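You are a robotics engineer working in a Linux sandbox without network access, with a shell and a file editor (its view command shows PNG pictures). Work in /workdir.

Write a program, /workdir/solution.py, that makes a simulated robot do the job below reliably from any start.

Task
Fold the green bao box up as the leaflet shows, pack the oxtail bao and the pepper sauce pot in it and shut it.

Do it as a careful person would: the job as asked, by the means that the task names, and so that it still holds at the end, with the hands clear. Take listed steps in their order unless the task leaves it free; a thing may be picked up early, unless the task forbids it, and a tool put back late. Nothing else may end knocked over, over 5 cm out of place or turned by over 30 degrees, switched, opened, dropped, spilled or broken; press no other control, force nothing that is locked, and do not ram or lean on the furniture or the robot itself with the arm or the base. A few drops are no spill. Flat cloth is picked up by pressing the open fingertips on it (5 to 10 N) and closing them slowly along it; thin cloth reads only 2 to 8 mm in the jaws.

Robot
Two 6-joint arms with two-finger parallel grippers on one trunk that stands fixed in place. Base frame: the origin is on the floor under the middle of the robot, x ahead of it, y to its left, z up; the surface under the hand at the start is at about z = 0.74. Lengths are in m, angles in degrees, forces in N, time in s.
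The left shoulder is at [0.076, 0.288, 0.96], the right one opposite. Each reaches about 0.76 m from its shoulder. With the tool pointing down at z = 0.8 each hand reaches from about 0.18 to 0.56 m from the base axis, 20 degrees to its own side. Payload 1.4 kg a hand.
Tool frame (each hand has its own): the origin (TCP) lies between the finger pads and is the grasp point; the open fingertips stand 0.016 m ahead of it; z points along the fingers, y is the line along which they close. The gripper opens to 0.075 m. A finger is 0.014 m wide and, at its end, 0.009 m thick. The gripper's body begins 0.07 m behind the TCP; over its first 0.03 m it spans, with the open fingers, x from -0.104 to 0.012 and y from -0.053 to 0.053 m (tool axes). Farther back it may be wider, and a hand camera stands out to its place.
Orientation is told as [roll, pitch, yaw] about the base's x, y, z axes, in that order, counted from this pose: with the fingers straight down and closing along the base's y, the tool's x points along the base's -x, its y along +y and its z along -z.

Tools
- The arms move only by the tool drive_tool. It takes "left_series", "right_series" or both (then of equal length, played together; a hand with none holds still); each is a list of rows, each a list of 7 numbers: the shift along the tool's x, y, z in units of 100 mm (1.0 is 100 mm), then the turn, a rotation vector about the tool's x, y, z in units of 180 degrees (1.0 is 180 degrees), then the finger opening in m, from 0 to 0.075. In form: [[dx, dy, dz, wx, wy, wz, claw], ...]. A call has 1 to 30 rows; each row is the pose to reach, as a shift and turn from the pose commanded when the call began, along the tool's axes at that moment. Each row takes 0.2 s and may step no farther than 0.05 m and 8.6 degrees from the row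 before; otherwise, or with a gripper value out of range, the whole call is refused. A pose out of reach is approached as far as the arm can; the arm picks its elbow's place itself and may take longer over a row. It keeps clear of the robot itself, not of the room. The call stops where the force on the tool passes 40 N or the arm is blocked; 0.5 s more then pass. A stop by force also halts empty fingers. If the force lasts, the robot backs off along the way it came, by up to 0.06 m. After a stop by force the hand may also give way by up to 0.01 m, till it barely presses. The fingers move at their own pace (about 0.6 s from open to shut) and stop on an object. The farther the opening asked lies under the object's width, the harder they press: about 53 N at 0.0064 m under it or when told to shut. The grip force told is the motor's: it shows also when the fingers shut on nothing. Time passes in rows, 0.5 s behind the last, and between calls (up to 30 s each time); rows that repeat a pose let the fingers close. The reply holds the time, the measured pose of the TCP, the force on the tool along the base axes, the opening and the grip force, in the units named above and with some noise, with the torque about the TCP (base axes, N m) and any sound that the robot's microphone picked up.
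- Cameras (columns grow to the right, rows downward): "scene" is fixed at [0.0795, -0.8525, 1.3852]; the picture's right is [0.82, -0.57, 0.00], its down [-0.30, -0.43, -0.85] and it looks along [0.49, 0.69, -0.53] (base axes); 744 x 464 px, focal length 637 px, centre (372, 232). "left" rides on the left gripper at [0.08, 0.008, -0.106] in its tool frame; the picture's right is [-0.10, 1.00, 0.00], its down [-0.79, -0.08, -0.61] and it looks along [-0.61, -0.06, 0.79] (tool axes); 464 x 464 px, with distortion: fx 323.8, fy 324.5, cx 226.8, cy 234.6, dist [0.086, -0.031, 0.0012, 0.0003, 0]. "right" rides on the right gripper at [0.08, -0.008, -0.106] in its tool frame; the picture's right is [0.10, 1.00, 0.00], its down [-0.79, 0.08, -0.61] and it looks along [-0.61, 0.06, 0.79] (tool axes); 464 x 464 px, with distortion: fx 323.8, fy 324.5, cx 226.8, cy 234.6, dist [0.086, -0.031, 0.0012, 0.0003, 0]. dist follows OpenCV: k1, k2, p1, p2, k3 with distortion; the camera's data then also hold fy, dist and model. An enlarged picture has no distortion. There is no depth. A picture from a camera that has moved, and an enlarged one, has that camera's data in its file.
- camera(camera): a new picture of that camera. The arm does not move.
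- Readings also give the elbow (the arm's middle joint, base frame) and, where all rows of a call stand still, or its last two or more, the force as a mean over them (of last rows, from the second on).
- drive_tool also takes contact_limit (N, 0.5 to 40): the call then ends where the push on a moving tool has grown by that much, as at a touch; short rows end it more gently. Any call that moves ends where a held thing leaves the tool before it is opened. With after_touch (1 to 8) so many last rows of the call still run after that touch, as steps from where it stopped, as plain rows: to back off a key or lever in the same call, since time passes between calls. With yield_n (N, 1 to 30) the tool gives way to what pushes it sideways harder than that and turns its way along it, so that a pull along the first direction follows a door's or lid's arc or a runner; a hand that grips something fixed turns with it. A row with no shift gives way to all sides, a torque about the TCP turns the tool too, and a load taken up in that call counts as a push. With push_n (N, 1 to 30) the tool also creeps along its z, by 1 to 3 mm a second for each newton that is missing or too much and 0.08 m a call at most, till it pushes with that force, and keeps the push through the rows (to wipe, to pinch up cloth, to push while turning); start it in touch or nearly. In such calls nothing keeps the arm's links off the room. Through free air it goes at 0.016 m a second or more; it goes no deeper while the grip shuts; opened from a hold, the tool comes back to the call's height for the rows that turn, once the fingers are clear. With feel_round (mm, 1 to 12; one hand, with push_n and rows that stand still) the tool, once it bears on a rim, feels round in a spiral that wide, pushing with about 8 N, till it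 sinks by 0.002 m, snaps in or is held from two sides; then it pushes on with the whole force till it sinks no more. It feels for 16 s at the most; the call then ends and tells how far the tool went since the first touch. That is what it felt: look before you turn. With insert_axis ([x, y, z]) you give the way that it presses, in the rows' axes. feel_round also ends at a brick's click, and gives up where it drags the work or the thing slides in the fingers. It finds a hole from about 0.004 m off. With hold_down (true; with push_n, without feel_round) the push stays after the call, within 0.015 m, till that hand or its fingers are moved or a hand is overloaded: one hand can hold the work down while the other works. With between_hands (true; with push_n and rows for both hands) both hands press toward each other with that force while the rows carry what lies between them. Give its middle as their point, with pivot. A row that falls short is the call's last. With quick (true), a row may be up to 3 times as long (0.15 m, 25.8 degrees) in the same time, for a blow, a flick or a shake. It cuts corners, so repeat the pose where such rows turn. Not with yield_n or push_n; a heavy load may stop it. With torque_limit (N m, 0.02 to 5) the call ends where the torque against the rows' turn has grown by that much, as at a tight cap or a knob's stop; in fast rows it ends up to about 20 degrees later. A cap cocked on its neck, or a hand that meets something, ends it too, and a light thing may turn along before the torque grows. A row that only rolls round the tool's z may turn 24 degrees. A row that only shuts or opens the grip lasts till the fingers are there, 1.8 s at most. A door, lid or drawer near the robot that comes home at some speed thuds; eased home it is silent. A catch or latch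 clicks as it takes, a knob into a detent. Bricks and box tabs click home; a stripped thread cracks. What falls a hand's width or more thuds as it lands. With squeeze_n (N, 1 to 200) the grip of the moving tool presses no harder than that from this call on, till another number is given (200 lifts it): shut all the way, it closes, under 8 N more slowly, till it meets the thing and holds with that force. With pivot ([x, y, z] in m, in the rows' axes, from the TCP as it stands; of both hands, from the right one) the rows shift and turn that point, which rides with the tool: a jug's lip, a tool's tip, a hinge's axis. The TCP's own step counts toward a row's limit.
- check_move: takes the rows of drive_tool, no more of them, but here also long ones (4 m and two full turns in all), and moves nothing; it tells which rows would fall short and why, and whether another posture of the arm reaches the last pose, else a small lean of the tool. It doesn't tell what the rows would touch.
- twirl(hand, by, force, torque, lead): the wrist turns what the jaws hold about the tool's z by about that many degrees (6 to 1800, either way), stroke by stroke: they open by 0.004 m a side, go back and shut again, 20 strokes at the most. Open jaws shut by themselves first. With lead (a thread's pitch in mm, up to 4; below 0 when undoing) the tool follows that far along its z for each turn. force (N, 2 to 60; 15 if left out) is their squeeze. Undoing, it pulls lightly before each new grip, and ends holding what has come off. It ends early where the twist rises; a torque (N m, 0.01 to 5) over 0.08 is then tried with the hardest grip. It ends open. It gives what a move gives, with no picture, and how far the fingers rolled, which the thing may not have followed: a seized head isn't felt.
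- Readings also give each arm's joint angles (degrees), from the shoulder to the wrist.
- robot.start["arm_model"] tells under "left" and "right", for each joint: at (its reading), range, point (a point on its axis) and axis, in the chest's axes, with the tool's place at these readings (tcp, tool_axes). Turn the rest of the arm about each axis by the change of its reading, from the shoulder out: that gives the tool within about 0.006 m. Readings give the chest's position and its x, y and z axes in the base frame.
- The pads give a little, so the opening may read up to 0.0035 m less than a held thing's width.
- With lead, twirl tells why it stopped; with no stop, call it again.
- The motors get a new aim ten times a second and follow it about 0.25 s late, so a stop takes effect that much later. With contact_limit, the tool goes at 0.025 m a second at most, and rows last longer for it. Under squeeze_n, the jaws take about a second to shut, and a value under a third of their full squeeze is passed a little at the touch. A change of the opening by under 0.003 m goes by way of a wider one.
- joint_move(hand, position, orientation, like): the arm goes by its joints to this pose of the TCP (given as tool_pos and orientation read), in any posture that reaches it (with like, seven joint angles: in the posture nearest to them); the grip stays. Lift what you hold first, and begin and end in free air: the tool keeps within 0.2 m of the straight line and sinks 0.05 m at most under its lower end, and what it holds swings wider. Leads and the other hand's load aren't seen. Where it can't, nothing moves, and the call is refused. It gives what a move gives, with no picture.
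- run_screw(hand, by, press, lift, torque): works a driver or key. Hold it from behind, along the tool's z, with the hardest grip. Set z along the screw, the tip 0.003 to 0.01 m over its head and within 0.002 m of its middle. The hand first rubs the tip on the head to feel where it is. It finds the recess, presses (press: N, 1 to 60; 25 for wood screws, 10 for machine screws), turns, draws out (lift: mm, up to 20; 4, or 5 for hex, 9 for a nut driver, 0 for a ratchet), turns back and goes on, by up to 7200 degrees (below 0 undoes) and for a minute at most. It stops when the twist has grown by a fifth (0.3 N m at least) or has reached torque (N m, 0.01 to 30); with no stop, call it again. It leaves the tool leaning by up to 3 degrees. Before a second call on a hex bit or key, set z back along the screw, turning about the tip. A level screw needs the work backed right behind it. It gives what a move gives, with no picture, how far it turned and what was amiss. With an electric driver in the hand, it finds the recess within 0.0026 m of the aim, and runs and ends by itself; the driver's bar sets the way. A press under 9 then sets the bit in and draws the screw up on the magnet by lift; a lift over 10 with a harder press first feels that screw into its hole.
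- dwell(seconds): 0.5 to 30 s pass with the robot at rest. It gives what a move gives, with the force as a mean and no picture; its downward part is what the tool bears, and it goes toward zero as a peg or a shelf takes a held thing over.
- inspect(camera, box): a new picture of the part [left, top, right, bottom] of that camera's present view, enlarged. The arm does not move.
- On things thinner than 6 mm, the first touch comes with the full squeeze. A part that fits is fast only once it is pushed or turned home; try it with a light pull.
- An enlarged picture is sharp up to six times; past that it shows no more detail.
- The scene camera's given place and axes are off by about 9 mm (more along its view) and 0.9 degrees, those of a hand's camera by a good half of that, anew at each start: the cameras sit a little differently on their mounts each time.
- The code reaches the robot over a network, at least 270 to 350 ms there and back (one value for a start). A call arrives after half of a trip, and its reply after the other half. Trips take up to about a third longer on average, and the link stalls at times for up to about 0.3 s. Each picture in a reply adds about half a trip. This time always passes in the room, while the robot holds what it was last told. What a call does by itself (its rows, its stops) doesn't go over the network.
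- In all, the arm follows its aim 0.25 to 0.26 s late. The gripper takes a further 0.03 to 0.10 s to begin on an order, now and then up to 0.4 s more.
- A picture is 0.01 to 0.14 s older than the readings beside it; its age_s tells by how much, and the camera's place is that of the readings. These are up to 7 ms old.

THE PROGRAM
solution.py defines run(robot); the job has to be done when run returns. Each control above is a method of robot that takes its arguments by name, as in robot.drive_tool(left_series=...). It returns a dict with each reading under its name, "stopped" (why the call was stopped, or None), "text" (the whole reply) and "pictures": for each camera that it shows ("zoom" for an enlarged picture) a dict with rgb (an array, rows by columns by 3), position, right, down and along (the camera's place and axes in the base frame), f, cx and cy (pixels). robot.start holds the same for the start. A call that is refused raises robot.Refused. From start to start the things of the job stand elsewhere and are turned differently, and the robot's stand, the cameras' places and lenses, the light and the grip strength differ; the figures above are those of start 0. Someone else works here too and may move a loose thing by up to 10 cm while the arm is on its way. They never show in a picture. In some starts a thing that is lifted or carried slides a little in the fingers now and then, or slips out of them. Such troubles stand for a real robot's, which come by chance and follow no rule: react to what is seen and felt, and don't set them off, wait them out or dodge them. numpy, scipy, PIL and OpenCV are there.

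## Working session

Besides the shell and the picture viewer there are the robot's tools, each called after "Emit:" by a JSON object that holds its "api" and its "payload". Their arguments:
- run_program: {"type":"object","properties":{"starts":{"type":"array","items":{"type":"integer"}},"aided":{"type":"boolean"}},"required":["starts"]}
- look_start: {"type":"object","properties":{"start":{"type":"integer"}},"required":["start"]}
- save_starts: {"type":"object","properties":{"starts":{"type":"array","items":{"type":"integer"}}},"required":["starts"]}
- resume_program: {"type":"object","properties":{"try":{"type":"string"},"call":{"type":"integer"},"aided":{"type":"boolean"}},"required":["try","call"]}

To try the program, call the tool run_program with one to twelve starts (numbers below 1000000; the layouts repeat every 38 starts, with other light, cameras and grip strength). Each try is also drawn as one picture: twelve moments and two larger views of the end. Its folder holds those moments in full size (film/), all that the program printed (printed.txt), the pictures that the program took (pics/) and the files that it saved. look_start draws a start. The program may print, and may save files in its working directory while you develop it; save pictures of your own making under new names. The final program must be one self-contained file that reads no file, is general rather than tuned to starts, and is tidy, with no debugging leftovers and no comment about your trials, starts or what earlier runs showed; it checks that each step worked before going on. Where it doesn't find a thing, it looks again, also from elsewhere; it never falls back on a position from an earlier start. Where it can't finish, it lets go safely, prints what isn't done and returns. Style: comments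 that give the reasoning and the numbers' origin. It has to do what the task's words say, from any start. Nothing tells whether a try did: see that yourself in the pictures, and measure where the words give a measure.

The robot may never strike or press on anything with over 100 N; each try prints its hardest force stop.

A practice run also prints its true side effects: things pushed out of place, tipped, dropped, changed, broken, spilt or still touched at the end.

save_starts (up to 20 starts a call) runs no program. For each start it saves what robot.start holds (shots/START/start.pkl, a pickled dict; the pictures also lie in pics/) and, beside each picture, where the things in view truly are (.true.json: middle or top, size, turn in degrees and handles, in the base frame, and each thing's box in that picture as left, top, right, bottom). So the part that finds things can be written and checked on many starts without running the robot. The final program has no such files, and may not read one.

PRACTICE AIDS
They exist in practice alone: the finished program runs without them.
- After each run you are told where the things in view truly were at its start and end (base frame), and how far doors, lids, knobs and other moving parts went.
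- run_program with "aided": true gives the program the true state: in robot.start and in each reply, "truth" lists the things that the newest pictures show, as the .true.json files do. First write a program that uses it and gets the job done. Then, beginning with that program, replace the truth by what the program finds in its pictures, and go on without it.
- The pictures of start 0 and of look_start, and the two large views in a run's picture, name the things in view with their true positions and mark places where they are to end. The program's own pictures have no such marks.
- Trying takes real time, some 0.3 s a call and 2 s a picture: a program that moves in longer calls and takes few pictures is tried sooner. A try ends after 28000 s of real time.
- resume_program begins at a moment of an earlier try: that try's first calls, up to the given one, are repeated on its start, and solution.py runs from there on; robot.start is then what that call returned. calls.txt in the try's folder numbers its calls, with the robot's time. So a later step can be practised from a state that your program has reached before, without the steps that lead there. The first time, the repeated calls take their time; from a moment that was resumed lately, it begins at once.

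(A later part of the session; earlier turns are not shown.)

View /workdir/v/a.png

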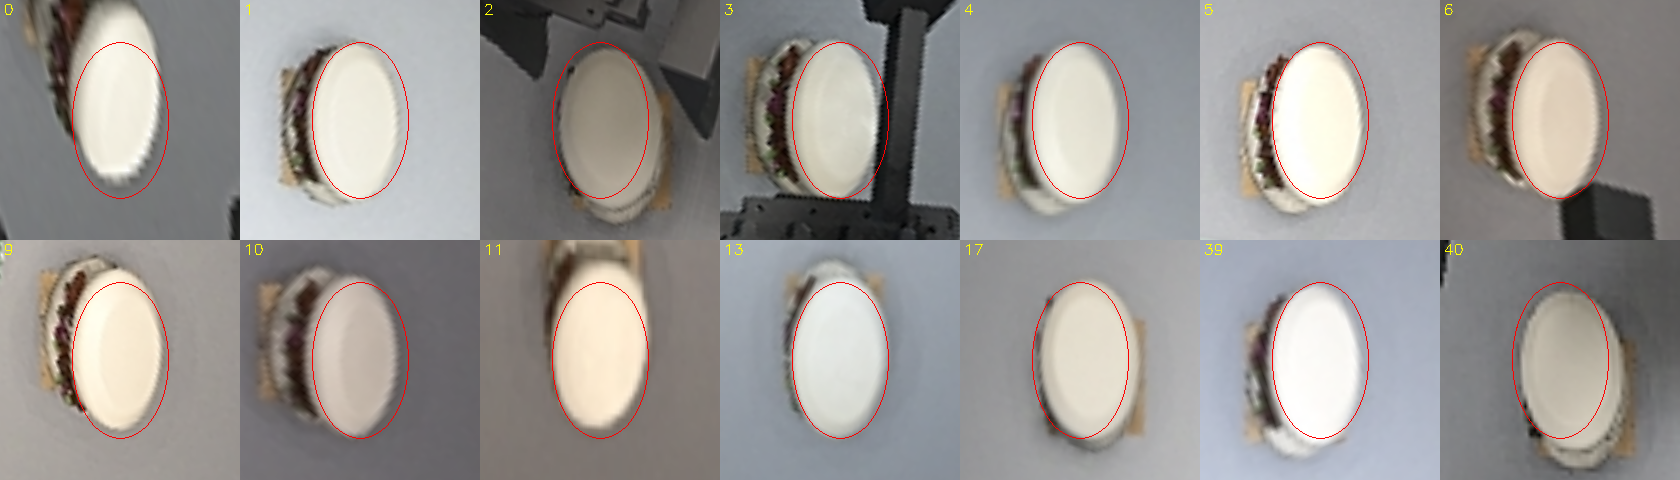

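```bash
cd /workdir; ls; ls -la src new; wc -l src/*.py new/*.py
```

```text
body.py
build.py
clear.py
dry.py
dry1.py
errmodel.py
fitcal.py
geo1.py
lag.py
layouts.py
lib.py
new
offline.py
pics
plan1.py
plan2.py
plan3.py
plan4.py
plan5.py
plan6.py
plan7.py
plan8.py
plan9.py
reach.py
rect.py
runs
shots
show.sh
solution.py
src
src_074
start0
tables.py
tile.py
tips.py
v
new:
total 28
drwxr-xr-x  2 agent agent 4096 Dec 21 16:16 .
drwxr-xr-x 10 agent agent 4096 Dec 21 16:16 ..
-rw-r--r--  1 agent agent 2566 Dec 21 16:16 a_base.py
-rw-r--r--  1 agent agent 4696 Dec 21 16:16 b_model.py
-rw-r--r--  1 agent agent 7562 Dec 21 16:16 c_view.py

src:
total 160
drwxr-xr-x  2 agent agent 4096 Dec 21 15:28 .
drwxr-xr-x 10 agent agent 4096 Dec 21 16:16 ..
-rw-r--r--  1 agent agent 9760 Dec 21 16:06 arm.py
-rw-r--r--  1 agent agent 1527 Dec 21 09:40 base.py
-rw-r--r--  1 agent agent 4287 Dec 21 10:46 calib.py
-rw-r--r--  1 agent agent 6177 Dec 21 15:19 dev.py
-rw-r--r--  1 agent agent 1048 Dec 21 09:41 e1.py
-rw-r--r--  1 agent agent 1449 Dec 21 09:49 e2.py
-rw-r--r--  1 agent agent 1274 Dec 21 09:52 e3.py
-rw-r--r--  1 agent agent 1308 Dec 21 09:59 e4.py
-rw-r--r--  1 agent agent 1802 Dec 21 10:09 e5.py
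-rw-r--r--  1 agent agent 1883 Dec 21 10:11 e6.py
-rw-r--r--  1 agent agent 2082 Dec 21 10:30 e7.py
-rw-r--r--  1 agent agent 1396 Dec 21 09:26 e_cal.py
-rw-r--r--  1 agent agent 1162 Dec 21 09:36 e_tip.py
-rw-r--r--  1 agent agent 6091 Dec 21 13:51 ears.py
-rw-r--r--  1 agent agent 1014 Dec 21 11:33 f1.py
-rw-r--r--  1 agent agent  383 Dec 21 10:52 f2.py
-rw-r--r--  1 agent agent 2207 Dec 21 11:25 f3.py
-rw-r--r--  1 agent agent 1608 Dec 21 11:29 f4.py
-rw-r--r--  1 agent agent 3180 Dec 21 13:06 fold.py
-rw-r--r--  1 agent agent 2194 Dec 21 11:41 g1.py
-rw-r--r--  1 agent agent 1172 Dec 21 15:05 g2.py
-rw-r--r--  1 agent agent 1935 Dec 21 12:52 g3.py
-rw-r--r--  1 agent agent  879 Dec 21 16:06 g4.py
-rw-r--r--  1 agent agent 2185 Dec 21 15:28 g5.py
-rw-r--r--  1 agent agent 5517 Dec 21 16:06 lid.py
-rw-r--r--  1 agent agent 6082 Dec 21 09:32 model.py
-rw-r--r--  1 agent agent 2191 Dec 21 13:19 move.py
-rw-r--r--  1 agent agent  551 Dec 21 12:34 see0.py
-rw-r--r--  1 agent agent 3436 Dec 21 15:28 sides.py
-rw-r--r--  1 agent agent 1825 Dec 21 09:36 vision0.py
-rw-r--r--  1 agent agent 2831 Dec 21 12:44 walls.py
  204 src/arm.py
   70 src/base.py
   78 src/calib.py
   92 src/dev.py
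   19 src/e1.py
   23 src/e2.py
   16 src/e3.py
   18 src/e4.py
   26 src/e5.py
   28 src/e6.py
   32 src/e7.py
   23 src/e_cal.py
   19 src/e_tip.py
  114 src/ears.py
   20 src/f1.py
    8 src/f2.py
   32 src/f3.py
   26 src/f4.py
   65 src/fold.py
   35 src/g1.py
   14 src/g2.py
   30 src/g3.py
   13 src/g4.py
   28 src/g5.py
   94 src/lid.py
  124 src/model.py
   43 src/move.py
   11 src/see0.py
   59 src/sides.py
   25 src/vision0.py
   50 src/walls.py
   98 new/a_base.py
   99 new/b_model.py
  143 new/c_view.py
 1779 total
```

```bash
cd /workdir; cat new/a_base.py new/b_model.py new/c_view.py; cat lib.py
```

```text
"""Fold the bao box as its leaflet shows, pack the bao and the sauce pot, and shut the lid.

The card springs back to about 0.55 of the angle that it was folded to, so every crease is folded
far past the right angle. The arms read their own place only to some degrees, so they are first
calibrated on the flat blank. After each step a model of the blank is fitted to the pictures, and
the step is repeated where the fit shows that it did not take.
"""
import cv2
import numpy as np
from scipy.optimize import least_squares
from scipy.spatial.transform import Rotation

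TABLE = 0.74
UP = np.array([0, 0, 1.0])
DOWN = np.diag([-1.0, 1.0, -1.0])       # a tool's axes at orientation [0, 0, 0]


class Failure(Exception):
    """A step could not be done; the text says why."""


# ---------------------------------------------------------------- poses (4 x 4, m and degrees)

def rot(vec):
    """Rotation matrix of a rotation vector in radians."""
    return cv2.Rodrigues(np.asarray(vec, float).reshape(3, 1))[0]


def rotvec(R):
    return Rotation.from_matrix(R).as_rotvec()


def rx(deg):
    return rot([np.radians(deg), 0, 0])


def ry(deg):
    return rot([0, np.radians(deg), 0])


def rz(deg):
    return rot([0, 0, np.radians(deg)])


def pose(R=None, p=(0, 0, 0)):
    T = np.eye(4)
    if R is not None:
        T[:3, :3] = R
    T[:3, 3] = p
    return T


def inv(T):
    return pose(T[:3, :3].T, -T[:3, :3].T @ T[:3, 3])


def apply(T, P):
    return np.asarray(P, float) @ T[:3, :3].T + T[:3, 3]


def about(point, vec):
    """The motion that turns by a rotation vector about an axis through a point."""
    R = rot(vec)
    return pose(R, np.asarray(point) - R @ point)


def blend(A, B, share):
    R = rot(share * rotvec(B[:3, :3] @ A[:3, :3].T)) @ A[:3, :3]
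    return pose(R, (1 - share) * A[:3, 3] + share * B[:3, 3])


def gap(A, B):
    """Distance and angle between two poses."""
    return (np.linalg.norm(A[:3, 3] - B[:3, 3]),
            np.degrees(np.linalg.norm(rotvec(A[:3, :3] @ B[:3, :3].T))))


def heading(T):
    return np.degrees(np.arctan2(T[1, 0], T[0, 0]))


def unit(v):
    v = np.asarray(v, float)
    return v / np.linalg.norm(v)


def corners(xs, ys, zs):
    return np.array([[x, y, z] for x in xs for y in ys for z in zs], float)


def steps(a, b, size=9):
    return np.linspace(a, b, int(np.ceil(abs(b - a) / size)) + 1)


def keyed(keys, x):
    """The row of a table that belongs to x, by its first column."""
    keys = np.array(keys, float)
    return [np.interp(x, keys[:, 0], column) for column in keys[:, 1:].T]
# ---------------------------------------------------------------- the blank
# The box's frame: origin in the middle of the floor, x toward the lid, y to the left, z up from the
# card's mid-plane. The sizes (mm) were measured on a rectified picture of the flat blank.

CARD = 0.0016
SIDES = ("left", "right")


def blank_panels():
    """name -> (parent, a point of its crease, the axis that folds it up, its outline)."""
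    def whole(half):
        return half + [(x, -y) for x, y in reversed(half)]

    notch = [(-111.3, 0.1), (-112.8, 5.5), (-116.8, 9.5), (-122.3, 11)]
    tuck = [(232.4, 78.2), (271.8, 78.2), (280.2, 76.6), (287.3, 71.8), (292.1, 64.7), (293.8, 56.3)]
    ear = [(58.5, 88.6), (58.5, 136), (62.5, 139.8), (105.3, 139.8), (119.3, 115), (121, 88.6)]
    wing = [(125, 82.5), (126.2, 91.5), (129.8, 101.5), (136.2, 111.3), (145.2, 121), (156.8, 130.9),
            (170.5, 140.8), (206.3, 140.8), (227.5, 82.5)]
    outer = [(-56.6, 90.7), (-56.6, 157.7), (56.6, 157.7), (56.6, 90.7)]
    top = [(-53.5, 157.7), (-53.4, 162.5), (53.4, 162.5), (53.5, 157.7)]
    inner = [(-53.4, 162.5), (-50.6, 227.4), (50.6, 227.4), (53.4, 162.5)]
    panels = {"floor": (None, (0, 0), (0, 1), whole([(-56, 90.7), (56, 90.7)])),
              "front": ("floor", (-56, 0), (0, 1), whole(notch + [(-122.3, 88.6), (-56, 88.6)])),
              "back": ("floor", (56, 0), (0, -1), whole([(56, 88.6), (122.9, 88.6)])),
              "lid": ("back", (122.9, 0), (0, -1), whole([(122.9, 82.5), (232.4, 82.5)])),
              "tuck": ("lid", (232.4, 0), (0, -1), whole(tuck))}
    for side, s in zip(SIDES, (1, -1)):
        for name, parent, outline in (
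                ("front ear", "front", [(-x, y) for x, y in ear]), ("back ear", "back", ear),
                ("outer", "floor", outer), ("top", side + " outer", top), ("inner", side + " top", inner),
                ("wing", "lid", wing)):
            panels[side + " " + name] = (
                parent, (0, s * outline[0][1]), (s, 0), [(x, s * y) for x, y in outline])
    return {name: (parent, np.r_[point, 0] / 1000, np.r_[axis, 0.0],
                   np.c_[outline, np.zeros(len(outline))] / 1000)
            for name, (parent, point, axis, outline) in panels.items()}


PANELS = blank_panels()
NAMES = list(PANELS)
CREASES = NAMES[1:]          # a crease is named after the panel that it carries


def panel_frames(folds):
    """Where each panel's flat coordinates go, in the box's frame, at these crease angles."""
    frames = {}
    for name, (parent, point, axis, _) in PANELS.items():
        frames[name] = np.eye(4) if parent is None else (
            frames[parent] @ about(point, axis * np.radians(folds.get(name, 0.0))))
    return frames


def lying(x, y, turn):
    """The pose of a box whose floor lies on the table."""
    return pose(rz(turn), (x, y, TABLE + CARD / 2))


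def blank_raster():
    """The flat blank in cells of 1 mm about the floor's middle: each cell's panel, or -1."""
    raster = np.full((641, 641), -1, np.int16)
    for number, name in enumerate(NAMES):
        cells = np.round((PANELS[name][3][:, 1::-1] * 1000 + 320) * 16).astype(np.int32)
        cv2.fillPoly(raster, [cells], number, shift=4)
    return raster


RASTER = blank_raster()


def panel_at(P):
    cells = np.clip(np.nan_to_num(P[..., :2]) * 1000 + 320.5, 0, 640).astype(int)
    return RASTER[cells[..., 0], cells[..., 1]]


class Rims:
    """Points about 4 mm apart along the panels' edges, flat; a crease counts once."""

    def __init__(self):
        panel, point, along = [], [], []
        for number, name in enumerate(NAMES):
            outline = PANELS[name][3]
            if cv2.contourArea(outline[:, :2].astype(np.float32), True) < 0:
                outline = outline[::-1]
            for a, b in zip(outline, np.roll(outline, -1, 0)):
                count = max(1, round(np.linalg.norm(b - a) / 0.004))
                panel += [number] * count
                point += [a + (b - a) * (k + 0.5) / count for k in range(count)]
                along += [(b - a) / count] * count
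        panel, point, along = np.array(panel), np.array(point), np.array(along)
        out = np.cross(along, UP) / np.linalg.norm(along, axis=1)[:, None]
        beyond = panel_at(point + 0.002 * out)
        parent = np.array([NAMES.index(PANELS[name][0] or name) for name in NAMES])
        keep = (beyond != parent[panel]) & (beyond != panel)
        self.panel, self.point, self.along, self.out = panel[keep], point[keep], along[keep], out[keep]
        self.crease = np.where((beyond > 0) & (parent[beyond] == panel), beyond, 0)[keep]
        self.outline = panel_at(self.point + 0.005 * self.out) < 0


RIMS = Rims()
# ---------------------------------------------------------------- pictures

def grown(mask, pixels):
    return cv2.dilate(mask.astype(np.uint8), np.ones((2 * pixels + 1,) * 2, np.uint8)) > 0


def sample(image, uv, outside=0.0):
    uv = np.asarray(uv, np.float32)
    return cv2.remap(image.astype(np.float32, copy=False), uv[..., 0], uv[..., 1], cv2.INTER_LINEAR,
                     borderMode=cv2.BORDER_CONSTANT, borderValue=(outside,) * 3)


def told_camera(picture):
    axes = np.array([picture[key] for key in ("right", "down", "along")]).T
    return pose(Rotation.from_matrix(axes).as_matrix(), picture["position"])


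class View:
    """A picture freed of lens distortion, its camera's true pose, and what the robot hides in it."""

    def __init__(self, picture, camera, hulls=(), play=0.005):
        self.camera = camera
        self.play = play             # by how many radians the camera may look past its pose
        self.f = np.array([picture["f"], picture.get("fy", picture["f"])])
        self.centre = np.array([picture["cx"], picture["cy"]]) - 0.5      # pixel centres at whole numbers
        lens = np.array([[self.f[0], 0, self.centre[0]], [0, self.f[1], self.centre[1]], [0, 0, 1]])
        distortion = np.array(picture.get("dist", np.zeros(5)), float)
        self.rgb = cv2.undistort(picture["rgb"].astype(np.float32), lens, distortion)
        self.light = self.rgb.mean(2)
        self.green = self.rgb[..., 1] - 0.5 * (self.rgb[..., 0] + self.rgb[..., 2])
        # Green lies 0.3 to 0.6 of the brightness over red and blue on the card, 0.06 at most on grey.
        red, green, blue = cv2.split(cv2.GaussianBlur(self.rgb, (0, 0), 0.8))
        self.card = (green - np.maximum(red, blue) > 0.09 * green + 2) & (self.light > 0)
        robot = np.zeros(self.light.shape, np.uint8)
        for hull in hulls:
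            if apply(inv(camera), hull)[:, 2].min() > 0.02:
                cv2.fillConvexPoly(robot, cv2.convexHull(self.pixels(hull).astype(np.int32)), 1)
        border = cv2.undistort(np.ones_like(self.light), lens, distortion) < 0.99
        self.blocked = grown((grown(robot, 8) & ~self.card) | border, 2)

    def pixels(self, P, camera=None):
        """Where points of the base frame show."""
        Q = apply(inv(self.camera if camera is None else camera), P)
        return np.clip(Q[..., :2] / np.maximum(Q[..., 2:], 1e-3), -9, 9) * self.f + self.centre

    def from_above(self, image, height, low, high, cell):
        """An image laid onto a level plane (rows along x, columns along y), and where it is known."""
        xs, ys = (np.arange(a, b, cell) for a, b in zip(low, high))
        uv = self.pixels(np.stack(np.meshgrid(xs, ys, [TABLE + height], indexing="ij"), -1)[:, :, 0])
        return sample(image, uv), sample(self.blocked, uv, 1.0) < 0.5


def find_blank(view, turns):
    """The pose of the flat blank that best covers the green in a view, and the share that agrees."""
    cell, low = 0.005, np.array([-0.15, -0.75])
    card, known = view.from_above(view.card, 0, low, (1.0, 0.85), cell)
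    evidence = ((2 * card - 1) * known).astype(np.float32)
    grid = np.stack(np.meshgrid(*[np.arange(-64, 65) * cell] * 2, [0], indexing="ij"), -1)[:, :, 0]
    best = (-np.inf, None)
    for turn in turns:
        shape = panel_at(grid @ rz(turn)) >= 0
        template = (2.0 * shape - grown(shape, 5)).astype(np.float32)
        _, score, _, (column, row) = cv2.minMaxLoc(cv2.matchTemplate(evidence, template, cv2.TM_CCORR))
        if score > best[0] * np.abs(template).sum():
            best = score / np.abs(template).sum(), lying(*(low + (np.array([row, column]) + 64) * cell), turn)
    return best[1], best[0]


def find_edges(view, uv, normals, reach, strength):
    """Search along normals for the strongest edge: its offset in pixels, and its strength."""
    offsets = np.arange(-reach - 1, reach + 1.01, 0.5)
    line = uv[:, None] + normals[:, None] * offsets[:, None]
    found = np.where(sample(view.blocked, line, 1.0) > 0, 0, strength(line))
    peak = np.argmax((found * (1 - 0.4 * (offsets / reach) ** 2))[:, 2:-2], 1) + 2
    near = peak[:, None] + np.arange(-2, 3)
    values = np.take_along_axis(found, near, 1)
    weights = np.maximum(values - 0.6 * values[:, 2:3], 0) + 1e-9
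    return (weights * offsets[near]).sum(1) / weights.sum(1), values[:, 2]


def image_normals(uv, ahead):
    along = ahead - uv
    length = np.linalg.norm(along, axis=1) + 1e-9
    return along[:, ::-1] * [1, -1] / length[:, None], length


def fit_camera(view, box, reach=45):
    """Set a view's camera to the pose from which the flat blank's outline fits; gives the points that do."""
    points = apply(box, RIMS.point[RIMS.outline] + UP * CARD / 2)
    ahead, out = (points + 0.2 * v[RIMS.outline] @ box[:3, :3].T for v in (RIMS.along, 0.004 * RIMS.out))
    first, x = view.camera, np.zeros(6)
    for reach in [r for r in (45, 25, 12, 6, 3, 3) if r <= reach]:
        uv = view.pixels(points)
        normals = image_normals(uv, view.pixels(ahead))[0]
        normals *= np.sign((normals * (view.pixels(out) - uv)).sum(1))[:, None]
        offset, step = find_edges(view, uv, normals, reach, lambda line: (
            sample(view.green, line - normals[:, None]) - sample(view.green, line + normals[:, None])))
        good = step > 8
        wanted = (uv * normals).sum(1) + offset

        def misses(x):
            shown = view.pixels(points, first @ pose(rot(x[3:]), x[:3]))
            return np.r_[((shown * normals).sum(1) - wanted)[good], x / spread * reach * 0.2]

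        spread = np.array([0.01] * 3 + [0.06] * 3)
        fit = least_squares(misses, x, loss="cauchy", f_scale=max(0.5, reach / 6), x_scale=spread)
        x = fit.x
        view.camera = first @ pose(rot(x[3:]), x[:3])
    return int((np.abs(fit.fun[:-6]) < 1).sum())


class Item:
    """A thing to be packed, known by the oval at its top: its half axes and its height."""

    def __init__(self, name, side, half_axes, height, width, tint):
        self.name, self.side, self.half_axes, self.height = name, side, half_axes, height
        self.width, self.tint = width, np.array(tint, np.float32)
        self.place = None


def find_item(view, item, low, high):
    """The item's pose, and how much of its oval shows an edge with the item's tint inside."""
    cell = 0.0015
    logs, known = view.from_above(np.log(view.rgb + 15), item.height, low, high, cell)
    tint = cv2.GaussianBlur(logs @ item.tint, (0, 0), 1.2)
    slope = np.dstack(np.gradient(tint))
    slope *= (~grown(~known, 3) / (np.linalg.norm(slope, axis=2) + 0.006))[..., None]
    slope = cv2.GaussianBlur(slope.astype(np.float32), (0, 0), 0.8)
    round_it = np.linspace(0, 2 * np.pi, 96, endpoint=False)
    circle = np.c_[np.cos(round_it), np.sin(round_it)]
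    rim, inward = circle * item.half_axes / cell, -circle / item.half_axes
    inward /= np.linalg.norm(inward, axis=1)[:, None]
    best = (-1, None)
    for turn in np.arange(0, 180, 4 if item.half_axes[0] > item.half_axes[1] else 180):
        R = rz(turn)[:2, :2]
        kernel = np.zeros((61, 61, 2), np.float32)
        np.add.at(kernel, tuple(np.round(rim @ R.T + 30).astype(int).T), inward @ R.T / len(rim))
        score = sum(cv2.filter2D(slope[..., k], -1, kernel[..., k], borderType=cv2.BORDER_CONSTANT)
                    for k in range(2))
        _, top, _, (column, row) = cv2.minMaxLoc(score)
        if top > best[0]:
            best = top, pose(rz(turn), np.r_[np.array(low) + np.array([row, column]) * cell, TABLE])
    return best[1], best[0]
import pickle, json, glob, numpy as np, cv2, time
np.set_printoptions(precision=3,suppress=True,linewidth=200)
def load_new(*names, **pre):
    g = dict(pre)
    for n in names:
        f = glob.glob(f'/workdir/new/{n}_*.py')[0]
        exec(compile(open(f).read(), f, 'exec'), g)
    return g
def shot(k): return pickle.load(open(f'/workdir/shots/{k}/start.pkl','rb'))
def shot_truth(k):
    out={}
    for cam in ('left','right','scene'):
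        t=json.load(open(f'/workdir/shots/{k}/pics/000_{cam}.true.json')); t=t if isinstance(t,list) else t.get('things',t)
        out.update({th['name']:th for th in t})
    return out
def tile(ims,cols,name='/workdir/v/a.png'):
    ims=list(ims)+[np.zeros_like(ims[0])]*(-len(ims)%cols)
    cv2.imwrite(name,np.vstack([np.hstack(ims[i:i+cols]) for i in range(0,len(ims),cols)]))
```

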